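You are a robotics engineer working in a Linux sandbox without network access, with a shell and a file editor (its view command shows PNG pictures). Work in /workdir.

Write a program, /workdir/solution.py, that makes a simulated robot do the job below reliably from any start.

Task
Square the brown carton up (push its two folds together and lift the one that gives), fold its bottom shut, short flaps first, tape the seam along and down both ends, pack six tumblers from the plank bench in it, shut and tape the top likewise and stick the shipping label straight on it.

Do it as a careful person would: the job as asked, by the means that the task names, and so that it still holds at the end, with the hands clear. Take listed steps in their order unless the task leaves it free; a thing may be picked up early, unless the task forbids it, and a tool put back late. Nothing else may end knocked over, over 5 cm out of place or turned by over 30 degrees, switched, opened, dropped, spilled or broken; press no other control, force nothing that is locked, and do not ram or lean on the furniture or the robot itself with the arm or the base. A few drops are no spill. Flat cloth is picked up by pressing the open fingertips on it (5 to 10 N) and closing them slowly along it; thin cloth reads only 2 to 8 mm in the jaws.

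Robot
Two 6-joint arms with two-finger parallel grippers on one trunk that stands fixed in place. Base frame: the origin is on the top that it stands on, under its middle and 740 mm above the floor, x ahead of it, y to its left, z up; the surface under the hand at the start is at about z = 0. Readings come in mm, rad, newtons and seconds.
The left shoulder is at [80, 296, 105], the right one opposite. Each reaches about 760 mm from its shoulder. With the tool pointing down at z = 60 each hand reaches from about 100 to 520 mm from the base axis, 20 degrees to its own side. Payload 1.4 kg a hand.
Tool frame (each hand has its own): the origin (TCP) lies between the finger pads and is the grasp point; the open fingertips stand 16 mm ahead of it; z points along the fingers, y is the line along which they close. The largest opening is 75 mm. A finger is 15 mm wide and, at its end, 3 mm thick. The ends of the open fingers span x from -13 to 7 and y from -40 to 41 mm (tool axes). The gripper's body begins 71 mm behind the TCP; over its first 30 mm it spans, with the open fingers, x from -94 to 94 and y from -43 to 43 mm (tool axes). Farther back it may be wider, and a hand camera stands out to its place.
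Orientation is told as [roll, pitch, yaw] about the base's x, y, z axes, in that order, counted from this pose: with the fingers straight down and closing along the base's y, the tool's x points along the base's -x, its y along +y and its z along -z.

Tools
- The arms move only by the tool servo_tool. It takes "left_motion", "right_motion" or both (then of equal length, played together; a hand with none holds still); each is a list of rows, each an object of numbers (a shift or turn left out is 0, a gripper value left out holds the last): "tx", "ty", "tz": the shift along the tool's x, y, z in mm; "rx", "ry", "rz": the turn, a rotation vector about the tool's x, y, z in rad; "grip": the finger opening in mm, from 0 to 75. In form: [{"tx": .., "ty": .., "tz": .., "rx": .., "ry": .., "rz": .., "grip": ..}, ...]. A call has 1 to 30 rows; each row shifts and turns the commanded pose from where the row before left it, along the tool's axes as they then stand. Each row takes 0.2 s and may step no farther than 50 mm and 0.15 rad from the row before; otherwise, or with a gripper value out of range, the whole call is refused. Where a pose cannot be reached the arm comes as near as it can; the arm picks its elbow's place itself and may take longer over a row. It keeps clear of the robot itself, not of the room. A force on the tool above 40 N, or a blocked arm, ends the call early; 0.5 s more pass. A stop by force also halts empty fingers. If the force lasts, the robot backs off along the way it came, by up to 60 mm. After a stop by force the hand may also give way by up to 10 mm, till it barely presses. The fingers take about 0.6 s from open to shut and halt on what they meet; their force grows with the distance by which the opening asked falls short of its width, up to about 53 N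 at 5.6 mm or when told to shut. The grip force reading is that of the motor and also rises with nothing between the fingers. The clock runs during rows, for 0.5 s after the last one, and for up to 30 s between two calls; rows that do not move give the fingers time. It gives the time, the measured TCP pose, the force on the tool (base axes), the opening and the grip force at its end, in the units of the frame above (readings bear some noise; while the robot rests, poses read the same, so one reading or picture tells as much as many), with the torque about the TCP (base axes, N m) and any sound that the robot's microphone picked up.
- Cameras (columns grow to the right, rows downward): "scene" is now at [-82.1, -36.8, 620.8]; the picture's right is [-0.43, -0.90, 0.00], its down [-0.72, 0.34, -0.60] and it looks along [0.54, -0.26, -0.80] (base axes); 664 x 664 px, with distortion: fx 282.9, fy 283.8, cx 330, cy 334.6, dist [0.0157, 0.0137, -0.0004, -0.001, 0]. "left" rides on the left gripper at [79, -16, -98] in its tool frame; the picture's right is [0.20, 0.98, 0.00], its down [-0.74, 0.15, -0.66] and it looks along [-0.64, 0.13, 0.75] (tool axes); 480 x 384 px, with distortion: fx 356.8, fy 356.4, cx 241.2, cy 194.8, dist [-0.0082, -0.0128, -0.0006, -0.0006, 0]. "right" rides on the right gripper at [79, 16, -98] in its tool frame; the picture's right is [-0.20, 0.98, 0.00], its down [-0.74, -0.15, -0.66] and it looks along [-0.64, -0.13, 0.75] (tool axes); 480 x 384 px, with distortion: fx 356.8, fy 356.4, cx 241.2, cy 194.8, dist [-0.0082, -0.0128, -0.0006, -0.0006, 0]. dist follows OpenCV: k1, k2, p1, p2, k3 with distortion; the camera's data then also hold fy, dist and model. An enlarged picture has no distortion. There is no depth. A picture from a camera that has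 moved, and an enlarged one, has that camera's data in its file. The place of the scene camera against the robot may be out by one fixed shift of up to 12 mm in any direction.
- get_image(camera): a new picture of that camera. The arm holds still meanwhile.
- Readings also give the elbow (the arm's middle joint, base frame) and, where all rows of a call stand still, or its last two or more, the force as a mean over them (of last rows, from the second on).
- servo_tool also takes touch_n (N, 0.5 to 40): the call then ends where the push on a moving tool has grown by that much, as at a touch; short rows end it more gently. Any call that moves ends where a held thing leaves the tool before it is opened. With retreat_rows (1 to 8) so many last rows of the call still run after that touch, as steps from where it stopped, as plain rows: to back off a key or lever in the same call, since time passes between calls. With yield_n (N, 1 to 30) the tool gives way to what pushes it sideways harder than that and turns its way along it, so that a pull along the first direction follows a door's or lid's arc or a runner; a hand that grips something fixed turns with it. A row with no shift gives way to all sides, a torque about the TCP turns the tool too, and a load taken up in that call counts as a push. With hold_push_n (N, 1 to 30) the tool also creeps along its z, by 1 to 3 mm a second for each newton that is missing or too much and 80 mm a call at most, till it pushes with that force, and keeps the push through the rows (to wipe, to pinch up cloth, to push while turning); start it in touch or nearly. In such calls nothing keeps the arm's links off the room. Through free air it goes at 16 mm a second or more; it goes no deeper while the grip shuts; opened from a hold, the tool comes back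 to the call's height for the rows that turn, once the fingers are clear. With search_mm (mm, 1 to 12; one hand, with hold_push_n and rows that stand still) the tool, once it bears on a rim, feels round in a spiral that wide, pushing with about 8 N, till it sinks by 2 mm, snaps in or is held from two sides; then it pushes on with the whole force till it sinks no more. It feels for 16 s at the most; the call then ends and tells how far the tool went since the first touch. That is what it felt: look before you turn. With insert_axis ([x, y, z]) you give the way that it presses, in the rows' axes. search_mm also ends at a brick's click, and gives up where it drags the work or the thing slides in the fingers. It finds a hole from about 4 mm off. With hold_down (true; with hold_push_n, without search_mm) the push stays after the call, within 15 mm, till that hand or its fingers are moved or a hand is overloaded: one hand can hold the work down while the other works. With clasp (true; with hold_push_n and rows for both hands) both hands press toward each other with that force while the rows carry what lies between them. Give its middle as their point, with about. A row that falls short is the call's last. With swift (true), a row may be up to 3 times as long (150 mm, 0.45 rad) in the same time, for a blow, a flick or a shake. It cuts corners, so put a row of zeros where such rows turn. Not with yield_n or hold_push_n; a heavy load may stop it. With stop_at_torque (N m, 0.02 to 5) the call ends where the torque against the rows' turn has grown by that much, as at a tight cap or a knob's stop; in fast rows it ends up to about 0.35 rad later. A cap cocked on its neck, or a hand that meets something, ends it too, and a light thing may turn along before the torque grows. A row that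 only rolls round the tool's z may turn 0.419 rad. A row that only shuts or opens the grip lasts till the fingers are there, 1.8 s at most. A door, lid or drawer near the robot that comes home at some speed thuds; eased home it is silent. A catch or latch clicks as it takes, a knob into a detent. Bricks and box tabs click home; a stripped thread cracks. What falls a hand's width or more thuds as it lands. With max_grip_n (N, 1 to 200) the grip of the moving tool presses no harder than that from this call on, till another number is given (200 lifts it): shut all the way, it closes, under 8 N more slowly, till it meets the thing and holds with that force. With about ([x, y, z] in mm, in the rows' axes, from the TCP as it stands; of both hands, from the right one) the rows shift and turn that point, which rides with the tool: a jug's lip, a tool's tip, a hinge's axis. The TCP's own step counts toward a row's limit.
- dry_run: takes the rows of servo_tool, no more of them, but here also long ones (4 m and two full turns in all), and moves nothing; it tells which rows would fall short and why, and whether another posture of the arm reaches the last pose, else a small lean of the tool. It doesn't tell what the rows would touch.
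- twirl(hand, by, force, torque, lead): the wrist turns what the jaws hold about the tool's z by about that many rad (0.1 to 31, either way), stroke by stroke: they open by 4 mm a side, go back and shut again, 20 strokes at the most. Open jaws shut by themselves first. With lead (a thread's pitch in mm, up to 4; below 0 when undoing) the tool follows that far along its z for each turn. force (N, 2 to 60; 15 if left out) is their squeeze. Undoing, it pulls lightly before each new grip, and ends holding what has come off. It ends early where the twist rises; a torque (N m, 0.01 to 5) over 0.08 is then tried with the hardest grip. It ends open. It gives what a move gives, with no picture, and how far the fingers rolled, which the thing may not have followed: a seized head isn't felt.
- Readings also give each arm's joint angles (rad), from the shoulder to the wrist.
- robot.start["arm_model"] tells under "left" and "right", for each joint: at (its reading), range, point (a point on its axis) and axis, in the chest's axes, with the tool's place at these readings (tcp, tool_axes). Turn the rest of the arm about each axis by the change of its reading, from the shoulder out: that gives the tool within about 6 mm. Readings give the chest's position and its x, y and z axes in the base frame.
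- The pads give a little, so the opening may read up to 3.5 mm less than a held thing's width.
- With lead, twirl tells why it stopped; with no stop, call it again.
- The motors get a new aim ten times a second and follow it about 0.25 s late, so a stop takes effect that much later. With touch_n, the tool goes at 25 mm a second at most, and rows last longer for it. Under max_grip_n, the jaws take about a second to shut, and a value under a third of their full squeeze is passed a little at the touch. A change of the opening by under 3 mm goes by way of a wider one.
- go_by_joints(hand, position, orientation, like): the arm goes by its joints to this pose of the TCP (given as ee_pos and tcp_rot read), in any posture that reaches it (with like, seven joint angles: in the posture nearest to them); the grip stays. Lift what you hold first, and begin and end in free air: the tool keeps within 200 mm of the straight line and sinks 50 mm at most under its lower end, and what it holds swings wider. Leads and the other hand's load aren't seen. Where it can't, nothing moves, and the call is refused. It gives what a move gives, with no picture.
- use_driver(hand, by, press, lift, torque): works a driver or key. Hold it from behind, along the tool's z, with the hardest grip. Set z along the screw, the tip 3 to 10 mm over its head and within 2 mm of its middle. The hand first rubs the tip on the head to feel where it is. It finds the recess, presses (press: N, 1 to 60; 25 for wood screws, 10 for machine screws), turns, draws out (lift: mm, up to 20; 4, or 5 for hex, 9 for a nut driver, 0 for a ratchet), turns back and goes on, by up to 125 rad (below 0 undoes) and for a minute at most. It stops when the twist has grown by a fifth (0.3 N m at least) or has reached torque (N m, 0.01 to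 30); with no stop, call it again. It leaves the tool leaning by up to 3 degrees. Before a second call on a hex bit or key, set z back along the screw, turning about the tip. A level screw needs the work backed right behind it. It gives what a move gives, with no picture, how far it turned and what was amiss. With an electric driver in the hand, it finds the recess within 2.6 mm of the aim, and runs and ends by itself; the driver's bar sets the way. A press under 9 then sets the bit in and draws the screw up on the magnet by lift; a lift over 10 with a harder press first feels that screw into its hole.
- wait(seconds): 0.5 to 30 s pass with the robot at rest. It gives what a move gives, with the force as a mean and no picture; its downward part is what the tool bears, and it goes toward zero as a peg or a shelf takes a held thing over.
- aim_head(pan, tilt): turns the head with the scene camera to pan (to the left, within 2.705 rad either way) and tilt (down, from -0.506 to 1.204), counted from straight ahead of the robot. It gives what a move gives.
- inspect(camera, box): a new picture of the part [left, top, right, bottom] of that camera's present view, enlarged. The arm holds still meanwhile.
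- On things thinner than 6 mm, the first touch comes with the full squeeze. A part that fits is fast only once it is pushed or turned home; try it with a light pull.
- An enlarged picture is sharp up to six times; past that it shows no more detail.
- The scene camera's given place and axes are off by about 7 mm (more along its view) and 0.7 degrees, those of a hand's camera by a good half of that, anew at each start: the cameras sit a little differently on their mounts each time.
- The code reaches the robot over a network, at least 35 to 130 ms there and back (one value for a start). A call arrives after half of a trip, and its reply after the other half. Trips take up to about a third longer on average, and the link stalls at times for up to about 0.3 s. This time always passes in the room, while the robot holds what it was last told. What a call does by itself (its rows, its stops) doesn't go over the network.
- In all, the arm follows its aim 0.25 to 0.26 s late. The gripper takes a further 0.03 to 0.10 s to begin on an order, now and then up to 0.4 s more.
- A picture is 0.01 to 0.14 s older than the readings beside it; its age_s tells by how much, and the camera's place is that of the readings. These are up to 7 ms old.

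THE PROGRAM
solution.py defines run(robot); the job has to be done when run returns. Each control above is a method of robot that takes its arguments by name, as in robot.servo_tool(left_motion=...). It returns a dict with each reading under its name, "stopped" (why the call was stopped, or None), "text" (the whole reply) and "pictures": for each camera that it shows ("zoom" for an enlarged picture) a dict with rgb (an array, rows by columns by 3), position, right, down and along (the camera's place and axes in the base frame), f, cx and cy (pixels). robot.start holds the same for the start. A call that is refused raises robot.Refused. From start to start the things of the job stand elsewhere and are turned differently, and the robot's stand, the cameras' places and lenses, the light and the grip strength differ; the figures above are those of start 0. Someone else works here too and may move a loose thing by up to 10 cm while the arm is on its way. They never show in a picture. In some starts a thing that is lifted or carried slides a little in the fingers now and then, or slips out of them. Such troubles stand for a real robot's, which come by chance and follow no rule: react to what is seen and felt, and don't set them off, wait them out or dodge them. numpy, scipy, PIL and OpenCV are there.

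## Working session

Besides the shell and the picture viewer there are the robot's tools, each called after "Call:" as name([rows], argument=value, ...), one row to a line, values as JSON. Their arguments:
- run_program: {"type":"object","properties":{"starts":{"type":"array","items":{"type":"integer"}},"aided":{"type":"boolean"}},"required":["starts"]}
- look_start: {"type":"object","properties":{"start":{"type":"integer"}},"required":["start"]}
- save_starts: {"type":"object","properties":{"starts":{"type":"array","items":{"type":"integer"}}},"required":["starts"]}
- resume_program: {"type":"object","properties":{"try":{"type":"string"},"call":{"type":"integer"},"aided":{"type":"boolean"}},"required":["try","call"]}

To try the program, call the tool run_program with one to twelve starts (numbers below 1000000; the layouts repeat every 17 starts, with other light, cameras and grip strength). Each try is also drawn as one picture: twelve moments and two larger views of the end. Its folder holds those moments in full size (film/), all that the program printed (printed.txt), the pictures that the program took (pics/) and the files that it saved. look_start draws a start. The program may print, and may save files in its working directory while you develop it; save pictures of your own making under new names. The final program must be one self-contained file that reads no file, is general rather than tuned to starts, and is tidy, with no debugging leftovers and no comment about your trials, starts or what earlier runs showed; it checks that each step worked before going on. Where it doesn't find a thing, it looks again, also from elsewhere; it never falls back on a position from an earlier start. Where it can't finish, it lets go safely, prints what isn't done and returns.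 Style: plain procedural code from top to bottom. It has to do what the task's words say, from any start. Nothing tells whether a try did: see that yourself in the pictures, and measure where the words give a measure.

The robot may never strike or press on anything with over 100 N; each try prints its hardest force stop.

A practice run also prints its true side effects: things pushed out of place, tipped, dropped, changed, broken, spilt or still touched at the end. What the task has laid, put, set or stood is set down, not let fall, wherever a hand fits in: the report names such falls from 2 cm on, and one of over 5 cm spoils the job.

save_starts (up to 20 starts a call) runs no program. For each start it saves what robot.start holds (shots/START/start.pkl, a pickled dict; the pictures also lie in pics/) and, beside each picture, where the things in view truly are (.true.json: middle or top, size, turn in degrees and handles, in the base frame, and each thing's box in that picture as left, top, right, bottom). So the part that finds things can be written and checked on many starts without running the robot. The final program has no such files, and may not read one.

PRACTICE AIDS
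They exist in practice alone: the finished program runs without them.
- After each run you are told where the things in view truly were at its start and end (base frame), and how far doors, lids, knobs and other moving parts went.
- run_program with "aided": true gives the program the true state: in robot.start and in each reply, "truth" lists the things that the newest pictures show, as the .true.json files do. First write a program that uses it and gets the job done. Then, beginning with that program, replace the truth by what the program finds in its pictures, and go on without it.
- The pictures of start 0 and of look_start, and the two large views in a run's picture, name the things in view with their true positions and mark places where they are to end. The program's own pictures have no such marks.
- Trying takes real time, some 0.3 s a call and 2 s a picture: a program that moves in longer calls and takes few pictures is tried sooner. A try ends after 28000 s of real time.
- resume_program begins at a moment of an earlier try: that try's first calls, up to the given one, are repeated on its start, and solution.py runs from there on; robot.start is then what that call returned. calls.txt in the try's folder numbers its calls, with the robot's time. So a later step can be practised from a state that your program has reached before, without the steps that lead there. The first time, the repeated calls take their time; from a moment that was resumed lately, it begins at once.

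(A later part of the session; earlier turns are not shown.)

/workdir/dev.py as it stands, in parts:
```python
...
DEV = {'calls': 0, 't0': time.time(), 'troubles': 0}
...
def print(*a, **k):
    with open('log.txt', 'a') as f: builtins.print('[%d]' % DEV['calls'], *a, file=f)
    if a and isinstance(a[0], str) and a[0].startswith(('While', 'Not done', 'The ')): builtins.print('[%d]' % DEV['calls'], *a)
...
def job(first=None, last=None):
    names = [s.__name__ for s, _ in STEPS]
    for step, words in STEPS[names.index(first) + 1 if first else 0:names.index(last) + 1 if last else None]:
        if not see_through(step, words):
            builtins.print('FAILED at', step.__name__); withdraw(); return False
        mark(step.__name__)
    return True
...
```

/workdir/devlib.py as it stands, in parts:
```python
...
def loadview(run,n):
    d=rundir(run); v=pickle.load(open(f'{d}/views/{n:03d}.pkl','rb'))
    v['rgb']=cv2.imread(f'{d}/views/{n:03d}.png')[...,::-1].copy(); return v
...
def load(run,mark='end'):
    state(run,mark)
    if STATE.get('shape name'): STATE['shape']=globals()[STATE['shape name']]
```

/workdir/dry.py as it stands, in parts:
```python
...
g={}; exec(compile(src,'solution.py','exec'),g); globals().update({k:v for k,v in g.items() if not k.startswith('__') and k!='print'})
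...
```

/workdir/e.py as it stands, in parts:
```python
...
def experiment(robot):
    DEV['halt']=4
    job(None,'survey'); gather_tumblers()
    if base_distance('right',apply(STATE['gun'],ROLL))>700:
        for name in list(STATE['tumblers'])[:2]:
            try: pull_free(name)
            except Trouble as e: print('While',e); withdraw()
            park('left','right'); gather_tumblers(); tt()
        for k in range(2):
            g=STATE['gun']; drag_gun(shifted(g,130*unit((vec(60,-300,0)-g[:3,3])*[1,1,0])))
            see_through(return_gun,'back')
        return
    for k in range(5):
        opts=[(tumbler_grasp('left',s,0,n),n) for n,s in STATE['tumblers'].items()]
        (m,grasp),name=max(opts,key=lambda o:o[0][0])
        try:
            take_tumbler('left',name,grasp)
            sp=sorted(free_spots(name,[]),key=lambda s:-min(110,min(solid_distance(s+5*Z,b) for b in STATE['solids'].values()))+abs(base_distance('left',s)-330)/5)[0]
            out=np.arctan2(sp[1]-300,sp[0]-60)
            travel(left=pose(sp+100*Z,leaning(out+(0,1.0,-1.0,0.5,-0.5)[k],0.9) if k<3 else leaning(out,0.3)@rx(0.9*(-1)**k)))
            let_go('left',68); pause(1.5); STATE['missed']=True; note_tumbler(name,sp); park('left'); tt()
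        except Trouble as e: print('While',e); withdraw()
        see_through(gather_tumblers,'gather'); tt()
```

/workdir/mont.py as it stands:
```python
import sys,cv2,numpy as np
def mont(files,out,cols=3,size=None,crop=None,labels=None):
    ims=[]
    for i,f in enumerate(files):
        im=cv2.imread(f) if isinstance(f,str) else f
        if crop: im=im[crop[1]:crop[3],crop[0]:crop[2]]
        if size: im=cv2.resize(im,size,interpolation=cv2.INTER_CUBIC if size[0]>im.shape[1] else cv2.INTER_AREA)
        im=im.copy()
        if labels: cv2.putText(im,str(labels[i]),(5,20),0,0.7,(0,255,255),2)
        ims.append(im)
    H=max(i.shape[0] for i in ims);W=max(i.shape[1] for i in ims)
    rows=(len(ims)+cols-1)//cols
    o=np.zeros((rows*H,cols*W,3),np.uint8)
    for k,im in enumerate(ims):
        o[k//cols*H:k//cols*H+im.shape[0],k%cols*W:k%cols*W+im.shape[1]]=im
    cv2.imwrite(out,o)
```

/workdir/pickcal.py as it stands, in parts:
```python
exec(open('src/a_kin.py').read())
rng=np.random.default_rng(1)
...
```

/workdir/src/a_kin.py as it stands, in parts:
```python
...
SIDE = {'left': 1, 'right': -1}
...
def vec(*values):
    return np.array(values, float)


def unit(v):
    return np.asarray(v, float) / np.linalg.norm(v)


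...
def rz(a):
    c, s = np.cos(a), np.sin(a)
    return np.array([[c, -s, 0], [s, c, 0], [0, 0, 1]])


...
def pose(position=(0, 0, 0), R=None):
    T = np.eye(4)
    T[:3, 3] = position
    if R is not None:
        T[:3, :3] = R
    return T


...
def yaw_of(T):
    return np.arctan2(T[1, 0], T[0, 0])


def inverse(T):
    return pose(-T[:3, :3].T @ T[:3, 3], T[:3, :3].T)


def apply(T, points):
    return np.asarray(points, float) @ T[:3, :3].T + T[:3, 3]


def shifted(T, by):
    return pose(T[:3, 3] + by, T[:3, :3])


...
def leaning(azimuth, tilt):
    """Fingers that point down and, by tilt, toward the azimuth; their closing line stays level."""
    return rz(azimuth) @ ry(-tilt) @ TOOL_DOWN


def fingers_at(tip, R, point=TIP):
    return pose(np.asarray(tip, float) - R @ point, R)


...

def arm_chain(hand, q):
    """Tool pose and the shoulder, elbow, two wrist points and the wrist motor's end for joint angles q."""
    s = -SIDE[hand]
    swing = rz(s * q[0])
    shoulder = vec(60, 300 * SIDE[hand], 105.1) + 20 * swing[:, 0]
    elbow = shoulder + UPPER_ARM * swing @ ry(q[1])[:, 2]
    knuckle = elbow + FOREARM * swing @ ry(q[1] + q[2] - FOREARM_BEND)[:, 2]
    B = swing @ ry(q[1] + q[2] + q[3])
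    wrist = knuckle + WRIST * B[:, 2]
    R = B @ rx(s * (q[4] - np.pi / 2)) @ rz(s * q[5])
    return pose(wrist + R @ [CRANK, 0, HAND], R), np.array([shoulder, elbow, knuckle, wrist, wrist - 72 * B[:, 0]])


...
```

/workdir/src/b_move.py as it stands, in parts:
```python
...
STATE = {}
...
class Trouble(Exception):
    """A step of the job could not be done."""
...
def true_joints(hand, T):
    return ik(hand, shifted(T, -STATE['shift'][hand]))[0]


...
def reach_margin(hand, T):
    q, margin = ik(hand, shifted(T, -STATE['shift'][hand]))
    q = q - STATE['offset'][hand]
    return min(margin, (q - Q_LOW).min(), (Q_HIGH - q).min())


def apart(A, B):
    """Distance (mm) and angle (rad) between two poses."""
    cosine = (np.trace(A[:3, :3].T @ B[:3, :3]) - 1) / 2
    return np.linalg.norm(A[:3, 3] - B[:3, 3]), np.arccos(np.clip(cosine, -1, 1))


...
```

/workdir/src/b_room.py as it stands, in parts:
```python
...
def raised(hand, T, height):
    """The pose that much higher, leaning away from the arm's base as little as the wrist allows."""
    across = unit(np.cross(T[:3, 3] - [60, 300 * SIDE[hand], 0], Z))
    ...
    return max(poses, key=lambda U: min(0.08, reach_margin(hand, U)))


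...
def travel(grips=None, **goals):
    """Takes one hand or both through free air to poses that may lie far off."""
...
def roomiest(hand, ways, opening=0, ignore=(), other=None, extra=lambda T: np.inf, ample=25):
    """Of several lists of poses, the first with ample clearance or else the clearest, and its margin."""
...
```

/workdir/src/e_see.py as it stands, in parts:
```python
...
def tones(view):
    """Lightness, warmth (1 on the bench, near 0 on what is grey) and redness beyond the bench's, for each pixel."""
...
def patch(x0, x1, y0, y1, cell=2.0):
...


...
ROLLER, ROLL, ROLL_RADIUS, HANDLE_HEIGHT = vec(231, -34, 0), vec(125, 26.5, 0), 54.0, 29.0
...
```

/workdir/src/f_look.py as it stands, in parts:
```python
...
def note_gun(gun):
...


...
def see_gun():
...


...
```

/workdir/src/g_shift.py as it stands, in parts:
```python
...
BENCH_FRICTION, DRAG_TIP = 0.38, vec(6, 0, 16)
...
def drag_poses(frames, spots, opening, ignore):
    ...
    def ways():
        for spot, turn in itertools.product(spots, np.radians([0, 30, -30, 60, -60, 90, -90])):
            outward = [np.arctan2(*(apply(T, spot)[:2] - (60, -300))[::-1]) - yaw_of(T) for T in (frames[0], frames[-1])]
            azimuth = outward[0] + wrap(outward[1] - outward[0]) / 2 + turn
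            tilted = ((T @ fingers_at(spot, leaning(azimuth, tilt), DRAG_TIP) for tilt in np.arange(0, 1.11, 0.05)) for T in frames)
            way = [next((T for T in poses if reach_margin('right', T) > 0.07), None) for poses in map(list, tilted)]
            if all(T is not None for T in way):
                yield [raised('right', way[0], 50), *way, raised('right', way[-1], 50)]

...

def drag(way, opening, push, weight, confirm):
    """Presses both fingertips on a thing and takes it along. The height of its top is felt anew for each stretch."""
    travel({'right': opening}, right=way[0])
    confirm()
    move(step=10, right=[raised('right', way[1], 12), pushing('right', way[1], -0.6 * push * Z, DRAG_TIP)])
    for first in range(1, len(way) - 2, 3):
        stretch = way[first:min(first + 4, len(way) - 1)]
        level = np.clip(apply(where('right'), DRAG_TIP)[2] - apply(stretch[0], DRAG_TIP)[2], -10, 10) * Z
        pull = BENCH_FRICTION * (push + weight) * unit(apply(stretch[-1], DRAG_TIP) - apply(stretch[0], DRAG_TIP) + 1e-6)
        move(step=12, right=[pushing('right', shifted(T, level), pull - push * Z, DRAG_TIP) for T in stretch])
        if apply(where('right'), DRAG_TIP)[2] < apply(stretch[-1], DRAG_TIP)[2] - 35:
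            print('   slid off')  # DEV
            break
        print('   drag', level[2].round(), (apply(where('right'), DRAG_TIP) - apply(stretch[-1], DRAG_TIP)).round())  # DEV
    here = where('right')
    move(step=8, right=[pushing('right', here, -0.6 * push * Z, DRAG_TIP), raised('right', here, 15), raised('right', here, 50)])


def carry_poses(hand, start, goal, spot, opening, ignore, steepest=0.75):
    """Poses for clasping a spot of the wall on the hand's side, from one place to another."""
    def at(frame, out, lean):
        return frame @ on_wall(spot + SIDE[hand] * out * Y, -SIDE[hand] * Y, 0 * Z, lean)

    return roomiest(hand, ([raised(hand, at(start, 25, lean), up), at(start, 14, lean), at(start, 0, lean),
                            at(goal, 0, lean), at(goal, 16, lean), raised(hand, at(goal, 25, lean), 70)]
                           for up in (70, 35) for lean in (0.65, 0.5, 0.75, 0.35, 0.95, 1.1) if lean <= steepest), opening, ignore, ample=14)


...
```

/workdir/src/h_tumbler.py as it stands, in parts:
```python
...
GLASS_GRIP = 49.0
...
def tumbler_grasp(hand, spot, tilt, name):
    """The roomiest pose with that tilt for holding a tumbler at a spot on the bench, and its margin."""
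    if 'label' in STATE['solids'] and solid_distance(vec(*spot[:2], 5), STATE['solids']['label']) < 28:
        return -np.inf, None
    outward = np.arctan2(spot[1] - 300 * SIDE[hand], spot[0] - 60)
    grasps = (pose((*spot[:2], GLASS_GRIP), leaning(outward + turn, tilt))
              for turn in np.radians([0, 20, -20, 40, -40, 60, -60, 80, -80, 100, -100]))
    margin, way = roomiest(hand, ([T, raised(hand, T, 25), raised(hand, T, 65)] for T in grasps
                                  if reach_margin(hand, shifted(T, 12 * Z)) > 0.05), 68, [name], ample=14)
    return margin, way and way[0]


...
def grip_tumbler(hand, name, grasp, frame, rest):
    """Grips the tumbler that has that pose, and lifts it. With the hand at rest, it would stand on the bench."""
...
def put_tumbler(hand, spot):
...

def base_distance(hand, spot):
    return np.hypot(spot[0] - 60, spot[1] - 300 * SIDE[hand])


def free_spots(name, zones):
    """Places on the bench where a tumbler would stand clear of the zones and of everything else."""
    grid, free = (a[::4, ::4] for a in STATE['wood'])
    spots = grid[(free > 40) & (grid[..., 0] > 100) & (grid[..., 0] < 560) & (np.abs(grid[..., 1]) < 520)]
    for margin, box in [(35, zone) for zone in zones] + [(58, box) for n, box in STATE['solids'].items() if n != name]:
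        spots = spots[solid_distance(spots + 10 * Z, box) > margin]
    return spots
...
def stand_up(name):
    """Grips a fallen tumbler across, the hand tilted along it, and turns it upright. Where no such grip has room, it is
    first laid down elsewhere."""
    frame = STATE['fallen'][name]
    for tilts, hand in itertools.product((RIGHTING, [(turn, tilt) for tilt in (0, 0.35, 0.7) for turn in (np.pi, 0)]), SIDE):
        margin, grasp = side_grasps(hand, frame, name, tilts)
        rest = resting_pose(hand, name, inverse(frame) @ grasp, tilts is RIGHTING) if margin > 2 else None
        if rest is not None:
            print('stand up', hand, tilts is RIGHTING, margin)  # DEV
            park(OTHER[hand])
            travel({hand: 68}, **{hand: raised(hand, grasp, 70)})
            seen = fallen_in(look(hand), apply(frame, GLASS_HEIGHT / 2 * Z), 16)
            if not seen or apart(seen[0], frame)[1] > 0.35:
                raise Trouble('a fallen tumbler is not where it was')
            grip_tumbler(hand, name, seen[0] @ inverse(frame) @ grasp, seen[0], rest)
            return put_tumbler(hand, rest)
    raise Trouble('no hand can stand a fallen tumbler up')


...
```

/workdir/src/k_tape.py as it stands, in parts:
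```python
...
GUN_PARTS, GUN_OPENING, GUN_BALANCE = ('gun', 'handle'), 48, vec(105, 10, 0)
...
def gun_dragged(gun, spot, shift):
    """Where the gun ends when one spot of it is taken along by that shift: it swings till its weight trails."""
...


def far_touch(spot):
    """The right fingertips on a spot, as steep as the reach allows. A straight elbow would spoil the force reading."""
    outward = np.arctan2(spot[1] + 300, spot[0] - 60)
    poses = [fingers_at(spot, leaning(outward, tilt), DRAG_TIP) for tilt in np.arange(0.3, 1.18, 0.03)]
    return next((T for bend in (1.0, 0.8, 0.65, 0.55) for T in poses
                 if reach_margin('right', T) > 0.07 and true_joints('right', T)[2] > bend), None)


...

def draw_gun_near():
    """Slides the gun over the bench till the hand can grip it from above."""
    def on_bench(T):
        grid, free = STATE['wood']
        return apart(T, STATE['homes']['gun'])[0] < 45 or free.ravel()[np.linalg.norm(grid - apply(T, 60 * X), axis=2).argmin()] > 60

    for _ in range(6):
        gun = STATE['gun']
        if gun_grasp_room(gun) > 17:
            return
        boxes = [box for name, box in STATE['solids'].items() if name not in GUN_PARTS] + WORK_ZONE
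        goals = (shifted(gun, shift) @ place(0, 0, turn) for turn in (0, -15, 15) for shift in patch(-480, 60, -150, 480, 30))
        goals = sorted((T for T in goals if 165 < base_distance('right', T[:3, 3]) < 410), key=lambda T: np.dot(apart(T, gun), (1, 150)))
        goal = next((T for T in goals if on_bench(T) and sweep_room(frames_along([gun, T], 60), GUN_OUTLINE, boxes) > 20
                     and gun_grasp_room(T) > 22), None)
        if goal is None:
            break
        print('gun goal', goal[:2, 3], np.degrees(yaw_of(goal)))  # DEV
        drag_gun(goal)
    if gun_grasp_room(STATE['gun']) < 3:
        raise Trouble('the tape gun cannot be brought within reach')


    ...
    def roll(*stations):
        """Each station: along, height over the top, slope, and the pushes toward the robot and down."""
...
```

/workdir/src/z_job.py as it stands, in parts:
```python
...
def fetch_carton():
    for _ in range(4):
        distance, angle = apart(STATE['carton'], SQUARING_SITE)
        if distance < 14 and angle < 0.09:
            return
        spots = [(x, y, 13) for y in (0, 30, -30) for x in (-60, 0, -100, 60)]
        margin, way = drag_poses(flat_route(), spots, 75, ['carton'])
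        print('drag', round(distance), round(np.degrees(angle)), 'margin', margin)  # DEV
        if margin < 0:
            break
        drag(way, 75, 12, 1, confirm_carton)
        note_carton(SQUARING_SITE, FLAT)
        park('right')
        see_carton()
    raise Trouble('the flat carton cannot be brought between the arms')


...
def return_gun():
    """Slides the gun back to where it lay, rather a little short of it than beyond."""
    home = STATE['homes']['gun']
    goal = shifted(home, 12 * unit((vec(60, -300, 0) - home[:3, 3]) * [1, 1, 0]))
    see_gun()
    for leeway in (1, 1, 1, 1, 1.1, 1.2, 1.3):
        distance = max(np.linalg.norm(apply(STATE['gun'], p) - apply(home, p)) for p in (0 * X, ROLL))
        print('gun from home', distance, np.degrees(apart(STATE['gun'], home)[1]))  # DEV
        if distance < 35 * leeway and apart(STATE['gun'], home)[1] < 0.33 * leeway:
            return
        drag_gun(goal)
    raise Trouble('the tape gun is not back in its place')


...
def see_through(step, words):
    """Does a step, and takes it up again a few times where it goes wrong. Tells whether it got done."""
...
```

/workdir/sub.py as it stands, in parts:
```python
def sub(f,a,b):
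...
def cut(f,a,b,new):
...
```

Call:
run_program(starts=[7,12,10,4], aided=true)

```text
start 7: the program ran to its end; ended at 198 s after 106 calls; force stops 0; side effects: none; picture: runs/086_start7/film.png
truly, at the start (base frame, mm): brown carton middle [365.0, -514.0, 2.0], turned -52.0 degrees; tumbler middle [494.0, -409.0, 29.0], turned -95.0 degrees; brown carton inside top [334.0, -538.0, 74.0], turned -52.0 degrees; tumbler middle [310.0, -160.0, 29.0], turned -45.0 degrees; tumbler middle [367.0, -217.0, 29.0], turned -45.0 degrees; tumbler middle [310.0, -274.0, 29.0], turned -45.0 degrees; tumbler middle [424.0, -274.0, 29.0], turned -45.0 degrees; tumbler middle [252.0, -217.0, 29.0], turned -45.0 degrees; shipping label middle [540.0, -337.0, 75.0], turned -45.0 degrees; brown carton left bottom flap middle [285.0, -538.0, 8.0], turned to 0.0 degrees (shut 90.0, open 0.0); brown carton front bottom flap middle [301.0, -564.0, 2.0], turned to 0.0 degrees (shut 90.0, open 0.0); brown carton back bottom flap middle [387.0, -674.0, 11.0], turned to 0.0 degrees (shut 90.0, open 0.0); brown carton left wall middle [346.0, -490.0, 8.0], turned to 2.0 degrees (shut 90.0, open 0.0); brown carton right bottom flap middle [409.0, -695.0, 4.0], turned to -0.0 degrees (shut 90.0, open 0.0); brown carton back wall middle [451.0, -624.0, 11.0], turned to 178.0 degrees (shut 90.0, open 0.0); brown carton left top flap middle [407.0, -442.0, 8.0], turned to 0.0 degrees (shut 90.0, open 0.0)
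truly, at the end (base frame, mm): brown carton middle [310.0, -489.0, 2.0], turned -48.0 degrees; tumbler middle [402.0, -198.0, 29.0], turned -43.0 degrees; brown carton inside top [281.0, -516.0, 74.0], turned -48.0 degrees; tumbler middle [459.0, -260.0, 29.0], turned -38.0 degrees; tumbler middle [494.0, -409.0, 29.0], turned -95.0 degrees; tumbler middle [310.0, -274.0, 29.0], turned -45.0 degrees; tumbler middle [252.0, -217.0, 29.0], turned -45.0 degrees; shipping label middle [540.0, -337.0, 75.0], turned -45.0 degrees; tumbler middle [310.0, -160.0, 29.0], turned -45.0 degrees
truly, parts that move: brown carton left bottom flap turns from 90 (shut) to 0 (open) degrees: 0 at the start, 0 to 0 on the way, 0 at the end; brown carton front bottom flap turns from 90 (shut) to 0 (open) degrees: 0 at the start, 0 to 0 on the way, 0 at the end; brown carton back bottom flap turns from 90 (shut) to 0 (open) degrees: 0 at the start, 0 to 0 on the way, 0 at the end; brown carton left wall turns from 90 (shut) to 0 (open) degrees: 2 at the start, 2 to 2 on the way, 2 at the end; brown carton right bottom flap turns from 90 (shut) to 0 (open) degrees: -0 at the start, -0 to -0 on the way, -0 at the end; brown carton back wall turns from 90 (shut) to 0 (open) degrees: 178 at the start, 178 to 178 on the way, 178 at the end; brown carton left top flap turns from 90 (shut) to 0 (open) degrees: 0 at the start, -0.1 to 0 on the way, -0.1 at the end; brown carton front top flap turns from 90 (shut) to 0 (open) degrees: 0 at the start, 0 to 0.1 on the way, 0.1 at the end
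Traceback (most recent call last):
  File "solution.py", line 2830, in run
    experiment(robot)
    ~~~~~~~~~~^^^^^^^
  File "solution.py", line 2861, in experiment
    g=STATE['gun']; drag_gun(shifted(g,130*unit((vec(60,-300,0)-g[:3,3])*[1,1,0])))
                    ~~~~~~~~^^^^^^^^^^^^^^^^^^^^^^^^^^^^^^^^^^^^^^^^^^^^^^^^^^^^^^^
  File "solution.py", line 2178, in drag_gun
    raise Trouble('the tape gun is out of reach')
<run_path>.Trouble: the tape gun is out of reach

calls 106 clock 194 real 329

start 12: the program ran to its end; ended at 203 s after 109 calls; force stops 1, the hardest at 40 N; side effects: none; picture: runs/086_start12/film.png
truly, at the start (base frame, mm): brown carton middle [316.0, -478.0, 2.0], turned -26.0 degrees; tumbler middle [398.0, -177.0, 29.0], turned -14.0 degrees; brown carton inside top [299.0, -513.0, 74.0], turned -26.0 degrees; tumbler middle [376.0, -321.0, 29.0], turned -38.0 degrees; tumbler middle [297.0, -277.0, 29.0], turned -58.0 degrees; tumbler middle [450.0, -280.0, 29.0], turned -43.0 degrees; tumbler middle [309.0, -126.0, 29.0], turned -40.0 degrees; tumbler middle [236.0, -200.0, 29.0], turned -49.0 degrees; shipping label middle [552.0, -396.0, 75.0], turned -18.0 degrees; brown carton left bottom flap middle [256.0, -535.0, 8.0], turned to 0.0 degrees (shut 90.0, open 0.0); brown carton front bottom flap middle [281.0, -551.0, 2.0], turned to 0.0 degrees (shut 90.0, open 0.0); brown carton left wall middle [289.0, -465.0, 8.0], turned to 2.0 degrees (shut 90.0, open 0.0); brown carton back bottom flap middle [407.0, -611.0, 11.0], turned to 0.0 degrees (shut 90.0, open 0.0); brown carton left top flap middle [323.0, -395.0, 8.0], turned to 0.0 degrees (shut 90.0, open 0.0); brown carton back wall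 middle [443.0, -538.0, 11.0], turned to 178.0 degrees (shut 90.0, open 0.0); brown carton front top flap middle [351.0, -404.0, 2.0], turned to 0.0 degrees (shut 90.0, open 0.0)
truly, at the end (base frame, mm): tumbler middle [331.0, -261.0, 29.0], turned -57.0 degrees; tumbler middle [268.0, -203.0, 29.0], turned -42.0 degrees; tumbler middle [376.0, -321.0, 29.0], turned -38.0 degrees; tumbler middle [450.0, -280.0, 29.0], turned -43.0 degrees; tumbler middle [309.0, -126.0, 29.0], turned -40.0 degrees; shipping label middle [552.0, -396.0, 75.0], turned -18.0 degrees; tumbler middle [398.0, -177.0, 29.0], turned -14.0 degrees; red tape gun middle [690.0, -736.0, 29.0], turned 32.0 degrees; brown carton back wall middle [419.0, -522.0, 11.0], turned to 178.0 degrees (shut 90.0, open 0.0); brown carton back bottom flap middle [385.0, -596.0, 11.0], turned to 0.0 degrees (shut 90.0, open 0.0); brown carton back top flap middle [453.0, -448.0, 11.0], turned to 0.0 degrees (shut 90.0, open 0.0); label feeder middle [562.0, -365.0, 38.0], turned -18.0 degrees; brown carton front bottom flap middle [258.0, -538.0, 2.0], turned to 0.1 degrees (shut 90.0, open 0.0); brown carton front top flap middle [326.0, -390.0, 2.0], turned to -0.0 degrees (shut 90.0, open 0.0); brown carton left wall middle [265.0, -451.0, 8.0], turned to 2.0 degrees (shut 90.0, open 0.0); brown carton left bottom flap middle [232.0, -522.0, 8.0], turned to 0.0 degrees (shut 90.0, open 0.0)
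truly, parts that move: brown carton left bottom flap turns from 90 (shut) to 0 (open) degrees: 0 at the start, 0 to 0 on the way, 0 at the end; brown carton front bottom flap turns from 90 (shut) to 0 (open) degrees: 0 at the start, 0 to 0.1 on the way, 0.1 at the end; brown carton left wall turns from 90 (shut) to 0 (open) degrees: 2 at the start, 2 to 2 on the way, 2 at the end; brown carton back bottom flap turns from 90 (shut) to 0 (open) degrees: 0 at the start, 0 to 0 on the way, 0 at the end; brown carton left top flap turns from 90 (shut) to 0 (open) degrees: 0 at the start, 0 to 0 on the way, 0 at the end; brown carton back wall turns from 90 (shut) to 0 (open) degrees: 178 at the start, 178 to 178 on the way, 178 at the end; brown carton front top flap turns from 90 (shut) to 0 (open) degrees: 0 at the start, 0 to 0 on the way, -0 at the end; brown carton back top flap turns from 90 (shut) to 0 (open) degrees: 0 at the start, 0 to 0 on the way, 0 at the end
 ~~~~^^^^^^^^^^^^^^^^^^^^^^^^^^^^^^^^^^^^^^^^^^^^^^^^^^^^^^^^^^^^^^^^^^^^^^^^^^^^^^^^^^^^^^^^^^^^^^^^^^
  File "solution.py", line 324, in move
    return play(paths, grips, **(options or {}))
  File "solution.py", line 292, in play
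    raise Trouble('a move ended early: %s' % reading['stopped'])
<run_path>.Trouble: a move ended early: stopped in row 11 (right hand): the force on the tool passed its limit at 40 N (the readings are from after the stop); the commanded pose is now the measured one

calls 109 clock 203 real 311

start 10: the program ran to its end; ended at 359 s after 231 calls; force stops 0; side effects: none; picture: runs/086_start10/film.png
truly, at the start (base frame, mm): tumbler middle [333.0, 63.0, 29.0], turned -112.0 degrees; brown carton inside top [109.0, -148.0, 74.0], turned -82.0 degrees; tumbler middle [193.0, 18.0, 29.0], turned -90.0 degrees; tumbler middle [302.0, -44.0, 29.0], turned -83.0 degrees; tumbler middle [275.0, 144.0, 29.0], turned -120.0 degrees; tumbler middle [163.0, 197.0, 29.0], turned -97.0 degrees; tumbler middle [152.0, 91.0, 29.0], turned -106.0 degrees; shipping label middle [297.0, -167.0, 75.0], turned -84.0 degrees; label feeder middle [330.0, -163.0, 38.0], turned -84.0 degrees; brown carton back top flap middle [248.0, -269.0, 11.0], turned to 0.0 degrees (shut 90.0, open 0.0); carton leaflet middle [616.0, -335.0, 133.0], turned -90.0 degrees; brown carton back wall middle [168.0, -280.0, 11.0], turned to 178.0 degrees (shut 90.0, open 0.0); brown carton front top flap middle [228.0, -130.0, 2.0], turned to 0.0 degrees (shut 90.0, open 0.0); red tape gun middle [219.0, -500.0, 29.0], turned -8.0 degrees; brown carton left top flap middle [220.0, -101.0, 8.0], turned to 0.0 degrees (shut 90.0, open 0.0); brown carton back bottom flap middle [87.0, -292.0, 11.0], turned to 0.0 degrees (shut 90.0, open 0.0)
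truly, at the end (base frame, mm): brown carton middle [148.0, -142.0, 2.0], turned -82.0 degrees; tumbler middle [362.0, 351.0, 22.0], turned -66.0 degrees; brown carton inside top [109.0, -148.0, 74.0], turned -82.0 degrees; tumbler middle [333.0, 457.0, 22.0], turned 6.0 degrees; tumbler middle [398.0, 177.0, 29.0], turned -125.0 degrees; tumbler middle [193.0, 18.0, 29.0], turned -90.0 degrees; tumbler middle [163.0, 197.0, 29.0], turned -97.0 degrees; tumbler middle [152.0, 91.0, 29.0], turned -106.0 degrees; shipping label middle [297.0, -167.0, 75.0], turned -84.0 degrees
truly, parts that move: brown carton back top flap turns from 90 (shut) to 0 (open) degrees: 0 at the start, 0 to 0 on the way, 0 at the end; brown carton back wall turns from 90 (shut) to 0 (open) degrees: 178 at the start, 178 to 178 on the way, 178 at the end; brown carton front top flap turns from 90 (shut) to 0 (open) degrees: 0 at the start, 0 to 0 on the way, 0 at the end; brown carton left top flap turns from 90 (shut) to 0 (open) degrees: 0 at the start, 0 to 0 on the way, 0 at the end; brown carton back bottom flap turns from 90 (shut) to 0 (open) degrees: 0 at the start, 0 to 0 on the way, 0 at the end; brown carton left wall turns from 90 (shut) to 0 (open) degrees: 2 at the start, 2 to 2 on the way, 2 at the end; brown carton left bottom flap turns from 90 (shut) to 0 (open) degrees: 0 at the start, 0 to 0 on the way, 0 at the end; brown carton front bottom flap turns from 90 (shut) to 0 (open) degrees: 0 at the start, 0 to 0 on the way, 0 at the end
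[80] While gather: a fallen tumbler is not where it was
[98] While gather: a fallen tumbler is not where it was
[116] While gather: a fallen tumbler is not where it was
[134] While gather: a fallen tumbler is not where it was
[154] While gather: a fallen tumbler is not where it was
[172] While gather: a fallen tumbler is not where it was
[190] While gather: a fallen tumbler is not where it was
[208] While gather: a fallen tumbler is not where it was
[229] While gather: a fallen tumbler is not where it was
halted
calls 231 clock 358 real 587

start 4: the program ran to its end; ended at 417 s after 275 calls; force stops 0; side effects: none; picture: runs/086_start4/film.png
truly, at the start (base frame, mm): tumbler middle [239.0, -89.0, 29.0], turned -45.0 degrees; tumbler middle [400.0, -301.0, 29.0], turned 38.0 degrees; tumbler middle [239.0, -204.0, 29.0], turned -45.0 degrees; tumbler middle [354.0, -204.0, 29.0], turned -45.0 degrees; tumbler middle [296.0, -146.0, 29.0], turned -45.0 degrees; tumbler middle [182.0, -146.0, 29.0], turned -45.0 degrees; shipping label middle [469.0, -267.0, 75.0], turned -45.0 degrees; label feeder middle [492.0, -243.0, 38.0], turned -45.0 degrees; brown carton left top flap middle [376.0, -387.0, 8.0], turned to 0.0 degrees (shut 90.0, open 0.0); brown carton front top flap middle [400.0, -406.0, 2.0], turned to 0.0 degrees (shut 90.0, open 0.0); brown carton left wall middle [322.0, -442.0, 8.0], turned to 2.0 degrees (shut 90.0, open 0.0); brown carton back top flap middle [499.0, -505.0, 11.0], turned to 0.0 degrees (shut 90.0, open 0.0); brown carton left bottom flap middle [267.0, -497.0, 8.0], turned to 0.0 degrees (shut 90.0, open 0.0); brown carton front bottom flap middle [285.0, -521.0, 2.0], turned to 0.0 degrees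 (shut 90.0, open 0.0); brown carton back wall middle [442.0, -562.0, 11.0], turned to 178.0 degrees (shut 90.0, open 0.0); brown carton back bottom flap middle [384.0, -620.0, 11.0], turned to 0.0 degrees (shut 90.0, open 0.0)
truly, at the end (base frame, mm): brown carton middle [343.0, -463.0, 2.0], turned -45.0 degrees; tumbler middle [350.0, 219.0, 22.0], turned 81.0 degrees; brown carton inside top [315.0, -491.0, 74.0], turned -45.0 degrees; tumbler middle [66.0, 36.0, 22.0], turned 6.0 degrees; tumbler middle [239.0, -204.0, 29.0], turned -45.0 degrees; tumbler middle [354.0, -204.0, 29.0], turned -45.0 degrees; tumbler middle [296.0, -146.0, 29.0], turned -45.0 degrees; tumbler middle [400.0, -301.0, 29.0], turned 38.0 degrees; shipping label middle [469.0, -267.0, 75.0], turned -45.0 degrees
truly, parts that move: brown carton left top flap turns from 90 (shut) to 0 (open) degrees: 0 at the start, 0 to 0 on the way, 0 at the end; brown carton front top flap turns from 90 (shut) to 0 (open) degrees: 0 at the start, 0 to 0 on the way, 0 at the end; brown carton left wall turns from 90 (shut) to 0 (open) degrees: 2 at the start, 2 to 2 on the way, 2 at the end; brown carton back top flap turns from 90 (shut) to 0 (open) degrees: 0 at the start, 0 to 0 on the way, 0 at the end; brown carton left bottom flap turns from 90 (shut) to 0 (open) degrees: 0 at the start, 0 to 0 on the way, 0 at the end; brown carton front bottom flap turns from 90 (shut) to 0 (open) degrees: 0 at the start, 0 to 0 on the way, 0 at the end; brown carton back wall turns from 90 (shut) to 0 (open) degrees: 178 at the start, 178 to 178 on the way, 178 at the end; brown carton back bottom flap turns from 90 (shut) to 0 (open) degrees: 0 at the start, 0 to 0 on the way, 0 at the end
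[84] While gather: a fallen tumbler is not where it was
[102] While gather: a fallen tumbler is not where it was
[120] While gather: a fallen tumbler is not where it was
[138] While gather: a fallen tumbler is not where it was
[194] While gather: a fallen tumbler is not where it was
[212] While gather: a fallen tumbler is not where it was
[230] While gather: a fallen tumbler is not where it was
[248] While gather: a fallen tumbler is not where it was
[273] While gather: a fallen tumbler is not where it was
halted
calls 275 clock 416 real 689
```

```bash
cd /workdir; for s in 7 12; do echo "## $s"; awk '/MARK survey/{f=1} f' runs/086_start$s/log.txt | grep -E "gun|drag|slid|pull|take|STOP" | sed 's/np.float64//g' | cut -c1-160; done; for s in 10 4; do echo "## $s"; awk '/MARK survey/{f=1} f' runs/086_start$s/log.txt | grep -E "stand up|truth|While|take" | cut -c1-200 | head -8; done; grep -E "^\[(7[0-9]|80)\] fallen" runs/086_start10/log.txt;  grep -E "^\[(8[0-4])\] fallen" runs/086_start4/log.txt; python3 - <<'E'
from devlib import *
ims=[]
for r,c in (('086_start10',80),('086_start4',84),('086_start4',194)):
    load(r,'end'); v=loadview(r,c); tn=tones(v)
    ims.append(np.vstack([v['rgb'][...,::-1],np.uint8(np.dstack([tn[...,1]<0.7,tn[...,0]<np.median(tn[...,0])-0.55,tn[...,1]>1.35])*255)]))
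cv2.imwrite('v/a.png',cv2.resize(np.hstack(ims),None,fx=0.8,fy=0.8))
E
```

```text
## 7
[67] pull free right [ 367.09 -218.07    0.  ] [34.64 20.    0.  ]
[69] take right [ 367. -218.] [2.1 2.1]
[82] pull free right [ 424.44 -275.31    0.  ] [34.64 20.    0.  ]
[84] take right [ 424. -275.] [2.3 0.6]
[97] drag gun [-18.  36.  26.] [-81.  75.   0.] [ 554. -750.] 48.0 [(1.18), (1.14), (1.14), (1.02), (0.9), (0.81), (0.81)]
[100]    slid off
[104] gun [ 632.97 -826.22] 45.0 0.7 [ 684. -750.] []
[106] gun [ 632.78 -826.3 ] 45.2 0.79 [ 683. -750.] []
[106] gun from home 4.320503025408874 0.7276004813082664
    g=STATE['gun']; drag_gun(shifted(g,130*unit((vec(60,-300,0)-g[:3,3])*[1,1,0])))
  File "solution.py", line 2178, in drag_gun
    raise Trouble('the tape gun is out of reach')
<run_path>.Trouble: the tape gun is out of reach
## 12
[67] pull free right [ 295.79 -276.71    0.  ] [34.64 20.    0.  ]
[69] take right [ 296. -277.] [ 1.6 -0.6]
[82] pull free right [ 235.07 -199.5     0.  ] [40.  0.  0.]
[84] take right [ 235. -199.] [ 0.5 -0.1]
[97] drag gun [-18.  12.  26.] [-98.  86.   0.] [ 531. -712.] 40.0 [(1.21), (1.17), (1.11), (1.08), (0.96), (0.87), (0.78), (0.78)]
[100]    slid off
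[104] gun [ 617.91 -793.62] 32.7 0.58 [ 684. -730.] []
[106] gun [ 618.36 -793.1 ] 32.5 0.58 [ 685. -730.] []
[106] gun from home 5.4192360932728745 0.808396896239402
[106] drag gun [-18.  18.  26.] [-97.  86.   0.] [ 535. -716.] 41.0 [(1.21), (1.17), (1.11), (1.08), (0.96), (0.87), (0.78), (0.78)]
[109]    STOP ['stopped in row 11 (right hand): the force on the tool passed its limit at 40 N (the readings are from after the stop); the commanded pose is now
    g=STATE['gun']; drag_gun(shifted(g,130*unit((vec(60,-300,0)-g[:3,3])*[1,1,0])))
  File "solution.py", line 2175, in drag_gun
    drag(way, 0, 8, 3.6, lambda: None)
  File "solution.py", line 1483, in drag
    move(step=12, right=[pushing('right', shifted(T, level), pull - push * Z, DRAG_TIP) for T in stretch])
## 10
[66] take left [300. -44.] [0.1 2.3]
[74]    truth [([362.0, 351.0, 22.0], 87), ([193.0, 18.0, 29.0], 0), ([275.0, 144.0, 29.0], 0), ([163.0, 197.0, 29.0], 0), ([152.0, 91.0, 29.0], 0), ([333.0, 63.0, 29.0], 0)]
[78] stand up left True 10
[80] While gather: a fallen tumbler is not where it was
[96] stand up left True 10
[98] While gather: a fallen tumbler is not where it was
[114] stand up left True 10
[116] While gather: a fallen tumbler is not where it was
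## 4
[68] take left [ 179. -145.] [0.3 0.2]
[76]    truth [([350.0, 219.0, 22.0], 87), ([400.0, -301.0, 29.0], 0), ([239.0, -204.0, 29.0], 0), ([354.0, -204.0, 29.0], 0), ([296.0, -146.0, 29.0], 0), ([239.0, -89.0, 29.0], 0)]
[82] stand up left True 10
[84] While gather: a fallen tumbler is not where it was
[100] stand up left True 10
[102] While gather: a fallen tumbler is not where it was
[118] stand up left True 10
[120] While gather: a fallen tumbler is not where it was
[76] fallen [168. 199.  21.] 50.0 1.13 1.21
[76] fallen [340.  63.  21.] 20.0 1.16 1.2
[76] fallen [280. 145.  21.] 25.0 1.05 1.23
[76] fallen [158.  89.  21.] 45.0 1.1 1.13
[76] fallen [204.  11.  21.] 45.0 0.99 1.25
[77] fallen [160.  89.  21.] 60.0 1.05 1.13
[77] fallen [168. 199.  21.] 50.0 1.13 1.22
[77] fallen [210.  19.  21.] 95.0 0.96 1.25
[78] fallen [360. 353.  21.] -155.0 1.14 0.75
[80] fallen [348. 219.  21.] 170.0 1.28 0.73
```

View /workdir/v/a.png

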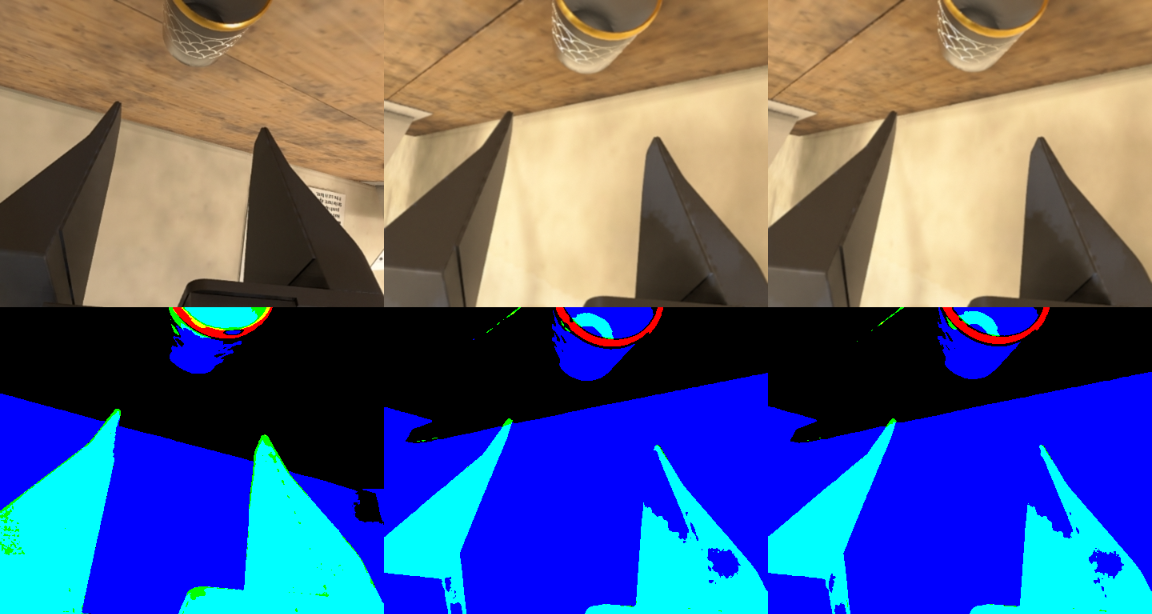

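```bash
cd /workdir; cat > t.py <<'E'
from sub import sub, cut
cut('k_tape.py','def far_touch(spot):','def draw_gun_near():','''def tip_drag(spots):
    """Poses for the shut fingertips on these spots, as steep as the reach allows: their pads grip only when steep."""
    way = []
    for spot in spots:
        poses = (fingers_at(spot, leaning(bearing(spot), tilt), DRAG_TIP) for tilt in np.arange(0.3, 0.81, 0.05))
        way.append(next((T for T in poses if reach_margin('right', T) > 0.07 and true_joints('right', T)[2] > 0.75), None))
        if way[-1] is None:
            return None
    return [raised('right', way[0], 50), *way, raised('right', way[-1], 50)], 0, DRAG_TIP


def edge_drag(spots):
    """Poses for the hand on its side, which reaches farther: the upper finger's pad on these spots near the edge of the
    gun's roll, the lower finger before the roll."""
    point = vec(1.5, 27, 16)
    way = [fingers_at(spot, leaning(bearing(spot), 0.98) @ rz(np.pi / 2), point) for spot in spots]
    if all(reach_margin('right', T) > 0.07 and true_joints('right', T)[2] > 0.55 for T in way):
        return [shifted(way[0], rz(bearing(spots[0])) @ (-30, 0, 18)), *way, shifted(way[-1], rz(bearing(spots[-1])) @ (-20, 0, 50))], 54, point
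    return None


def drag_gun(goal):
    """Slides the gun a stretch toward the goal, pressing on that spot of its roll which lets it swing the right way."""
    gun, options = STATE['gun'], []
    whole, outward = apply(goal, GUN_BALANCE) - apply(gun, GUN_BALANCE), rz(bearing(apply(gun, ROLL)) - yaw_of(gun))[:, 0]
    holds = [(tip_drag, off, (np.linalg.norm(off - 6 * outward) / 15) ** 4) for off in patch(-30, 30, -30, 30, 6) if off @ off < 900]
    holds += [(edge_drag, -inside * outward, inside) for inside in (25, 30, 35)]
    for share, (poses, off, risk) in itertools.product((1, 0.85, 0.7, 0.5), holds):
        spot, shift = ROLL + off + 26 * Z, share * whole * min(1, 160 / np.linalg.norm(whole))
        end = gun_dragged(gun, spot, shift)
        miss = np.linalg.norm(apply(end, GUN_BALANCE) - apply(goal, GUN_BALANCE)) + 100 * apart(end, goal)[1]
        options.append((miss + risk, poses, np.linspace(apply(gun, spot), apply(end, spot), 2 + int(np.linalg.norm(shift) / 30)), end))
    for _, poses, spots, end in sorted(options, key=lambda option: option[0]):
        plan = poses(spots)
        if plan and roomiest('right', [plan[0]], plan[1], GUN_PARTS)[0] > 2:
            print('drag gun', poses.__name__, (apply(inverse(gun), spots[0]) - ROLL).round(), (spots[-1] - spots[0]).round(), end[:2, 3].round(), np.degrees(yaw_of(end)).round())  # DEV
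            drag(*plan, 8, 3.6, lambda: None)
            note_gun(end)
            return see_gun()
    raise Trouble('the tape gun is out of reach')


''')
s=open('src/g_shift.py').read()
a=s.index('def drag(way'); b=s.index('def carry_poses')
t=s[a:b].replace("DRAG_TIP","point").replace("def drag(way, opening, push","def drag(way, opening, point, push").replace("both fingertips on","a point of the hand on")
s=s[:a]+t+s[b:]
s=s.replace("outward = [np.arctan2(*(apply(T, spot)[:2] - (60, -300))[::-1]) - yaw_of(T)","outward = [bearing(apply(T, spot)) - yaw_of(T)")
open('src/g_shift.py','w').write(s)
sub('z_job.py',"drag(way, 75, 12, 1,","drag(way, 75, DRAG_TIP, 12, 1,")
sub('h_tumbler.py','''def base_distance(hand, spot):
    return np.hypot(spot[0] - 60, spot[1] - 300 * SIDE[hand])


''','')
sub('a_kin.py','''def arm_chain(hand, q):''','''def base_distance(hand, spot):
    return np.hypot(spot[0] - 60, spot[1] - 300 * SIDE[hand])


def bearing(spot, hand='right'):
    """The direction from an arm's base to a spot."""
    return np.arctan2(spot[1] - 300 * SIDE[hand], spot[0] - 60)


def arm_chain(hand, q):''')
sub('h_tumbler.py',"""    outward = np.arctan2(spot[1] - 300 * SIDE[hand], spot[0] - 60)
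    grasps = (pose((*spot[:2], GLASS_GRIP), leaning(outward + turn, tilt))""","""    grasps = (pose((*spot[:2], GLASS_GRIP), leaning(bearing(spot, hand) + turn, tilt))""")
cut('h_tumbler.py',"            travel({hand: 68}, **{hand: raised(hand, grasp, 70)})","            return put_tumbler(hand, rest)","""            travel({hand: 72}, **{hand: raised(hand, grasp, 70)})
            grip_tumbler(hand, name, grasp, frame, rest)
""")
sub('z_job.py',"goal = shifted(home, 12 * unit((vec(60, -300, 0) - home[:3, 3]) * [1, 1, 0]))","goal = shifted(home, -15 * rz(bearing(home[:3, 3]))[:, 0])")
s=open('e.py').read()
a=s.index("        for name in list(STATE['tumblers'])[:2]"); b=s.index("        for k in range(2):")
s=s[:a]+"        job('survey','make_room'); fetch_carton()\n"+s[b:]
s=s.replace("g=STATE['gun']; drag_gun(shifted(g,130*unit((vec(60,-300,0)-g[:3,3])*[1,1,0])))","see_through(draw_gun_near,'draw')").replace("range(5)","range(4)")
open('e.py','w').write(s)
E
python3 t.py; grep -n "arctan2(.*- 60)" src/*.py | cut -c1-140; python3 build.py e.py; LAST=return_gun ./dd 7 12 0 2>&1 | grep -E "gun|TROUBLE|layout|Error|tape_bottom" | cut -c1-200
```

```text
src/a_kin.py:114:    return np.arctan2(spot[1] - 300 * SIDE[hand], spot[0] - 60)
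gun goal [ 357.6  -581.75] 45.6
drag gun edge_drag [-5. 25. 26.] [-120.  106.    0.] [ 537. -723.] 59.0
gun goal [ 327.19 -603.14] 58.9
drag gun tip_drag [-18.  -6.  26.] [-139.   79.    0.] [ 402. -645.] 61.0
gun goal [ 342.35 -585.17] 61.1
drag gun tip_drag [-18.  -6.  26.] [-60.  60.   0.] [ 341. -585.] 61.0
== tape_bottom cpu 11 sim 166 
gun from home 403.9 15.0
drag gun tip_drag [ -6. -12.  26.] [ 124. -101.    0.] [ 439. -670.] 45.0
gun from home 242.7 0.1
drag gun tip_drag [-18.  12.  26.] [106. -85.   0.] [ 535. -749.] 40.0
gun from home 117.7 5.8
drag gun edge_drag [-8. 24. 26.] [ 74. -55.   0.] [ 580. -784.] 24.0
gun from home 61.1 21.8
drag gun edge_drag [-14.  21.  26.] [11.  3.  0.] [ 586. -777.] 21.0
gun from home 61.3 24.9
drag gun edge_drag [-15.  20.  26.] [2. 0. 0.] [ 587. -775.] 20.0
gun from home 61.4 25.4
drag gun edge_drag [-15.  20.  26.] [0. 0. 0.] [ 588. -775.] 20.0
gun from home 61.4 25.5
drag gun edge_drag [-15.  20.  26.] [0. 0. 0.] [ 588. -775.] 20.0
TROUBLE return_gun the tape gun is not back in its place ['return_gun']
gun goal [ 345.96 -577.07] 32.6
drag gun edge_drag [-11.  22.  26.] [-126.   98.    0.] [ 524. -705.] 50.0
gun goal [ 284.04 -615.16] 50.2
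drag gun tip_drag [-18. -18.  26.] [-150.   56.    0.] [ 377. -651.] 52.0
== tape_bottom cpu 8 sim 153 
gun from home 317.9 19.2
drag gun tip_drag [-6.  0. 26.] [138. -81.   0.] [ 480. -708.] 32.0
gun from home 157.1 0.6
drag gun edge_drag [-11.  22.  26.] [124. -69.   0.] [ 561. -724.] 0.0
gun from home 83.3 32.1
drag gun edge_drag [-21.  14.  26.] [22.  1.  0.] [ 580. -715.] -4.0
gun from home 80.7 36.6
drag gun edge_drag [-22.  12.  26.] [2. 0. 0.] [ 582. -714.] -5.0
gun from home 80.5 37.1
drag gun edge_drag [-22.  11.  26.] [0. 0. 0.] [ 582. -714.] -5.0
gun from home 80.5 37.1
drag gun edge_drag [-22.  11.  26.] [0. 0. 0.] [ 582. -714.] -5.0
gun from home 80.5 37.1
drag gun edge_drag [-22.  11.  26.] [0. 0. 0.] [ 582. -714.] -5.0
TROUBLE return_gun the tape gun is not back in its place ['return_gun']
gun goal [ 287.55 -621.42] 29.4
drag gun edge_drag [-8. 24. 26.] [-155.   38.    0.] [ 489. -682.] 71.0
TROUBLE tape_bottom the tape gun cannot be brought within reach ['tape_bottom', 'tape_shut', 'take_gun', 'draw_gun_near']
```

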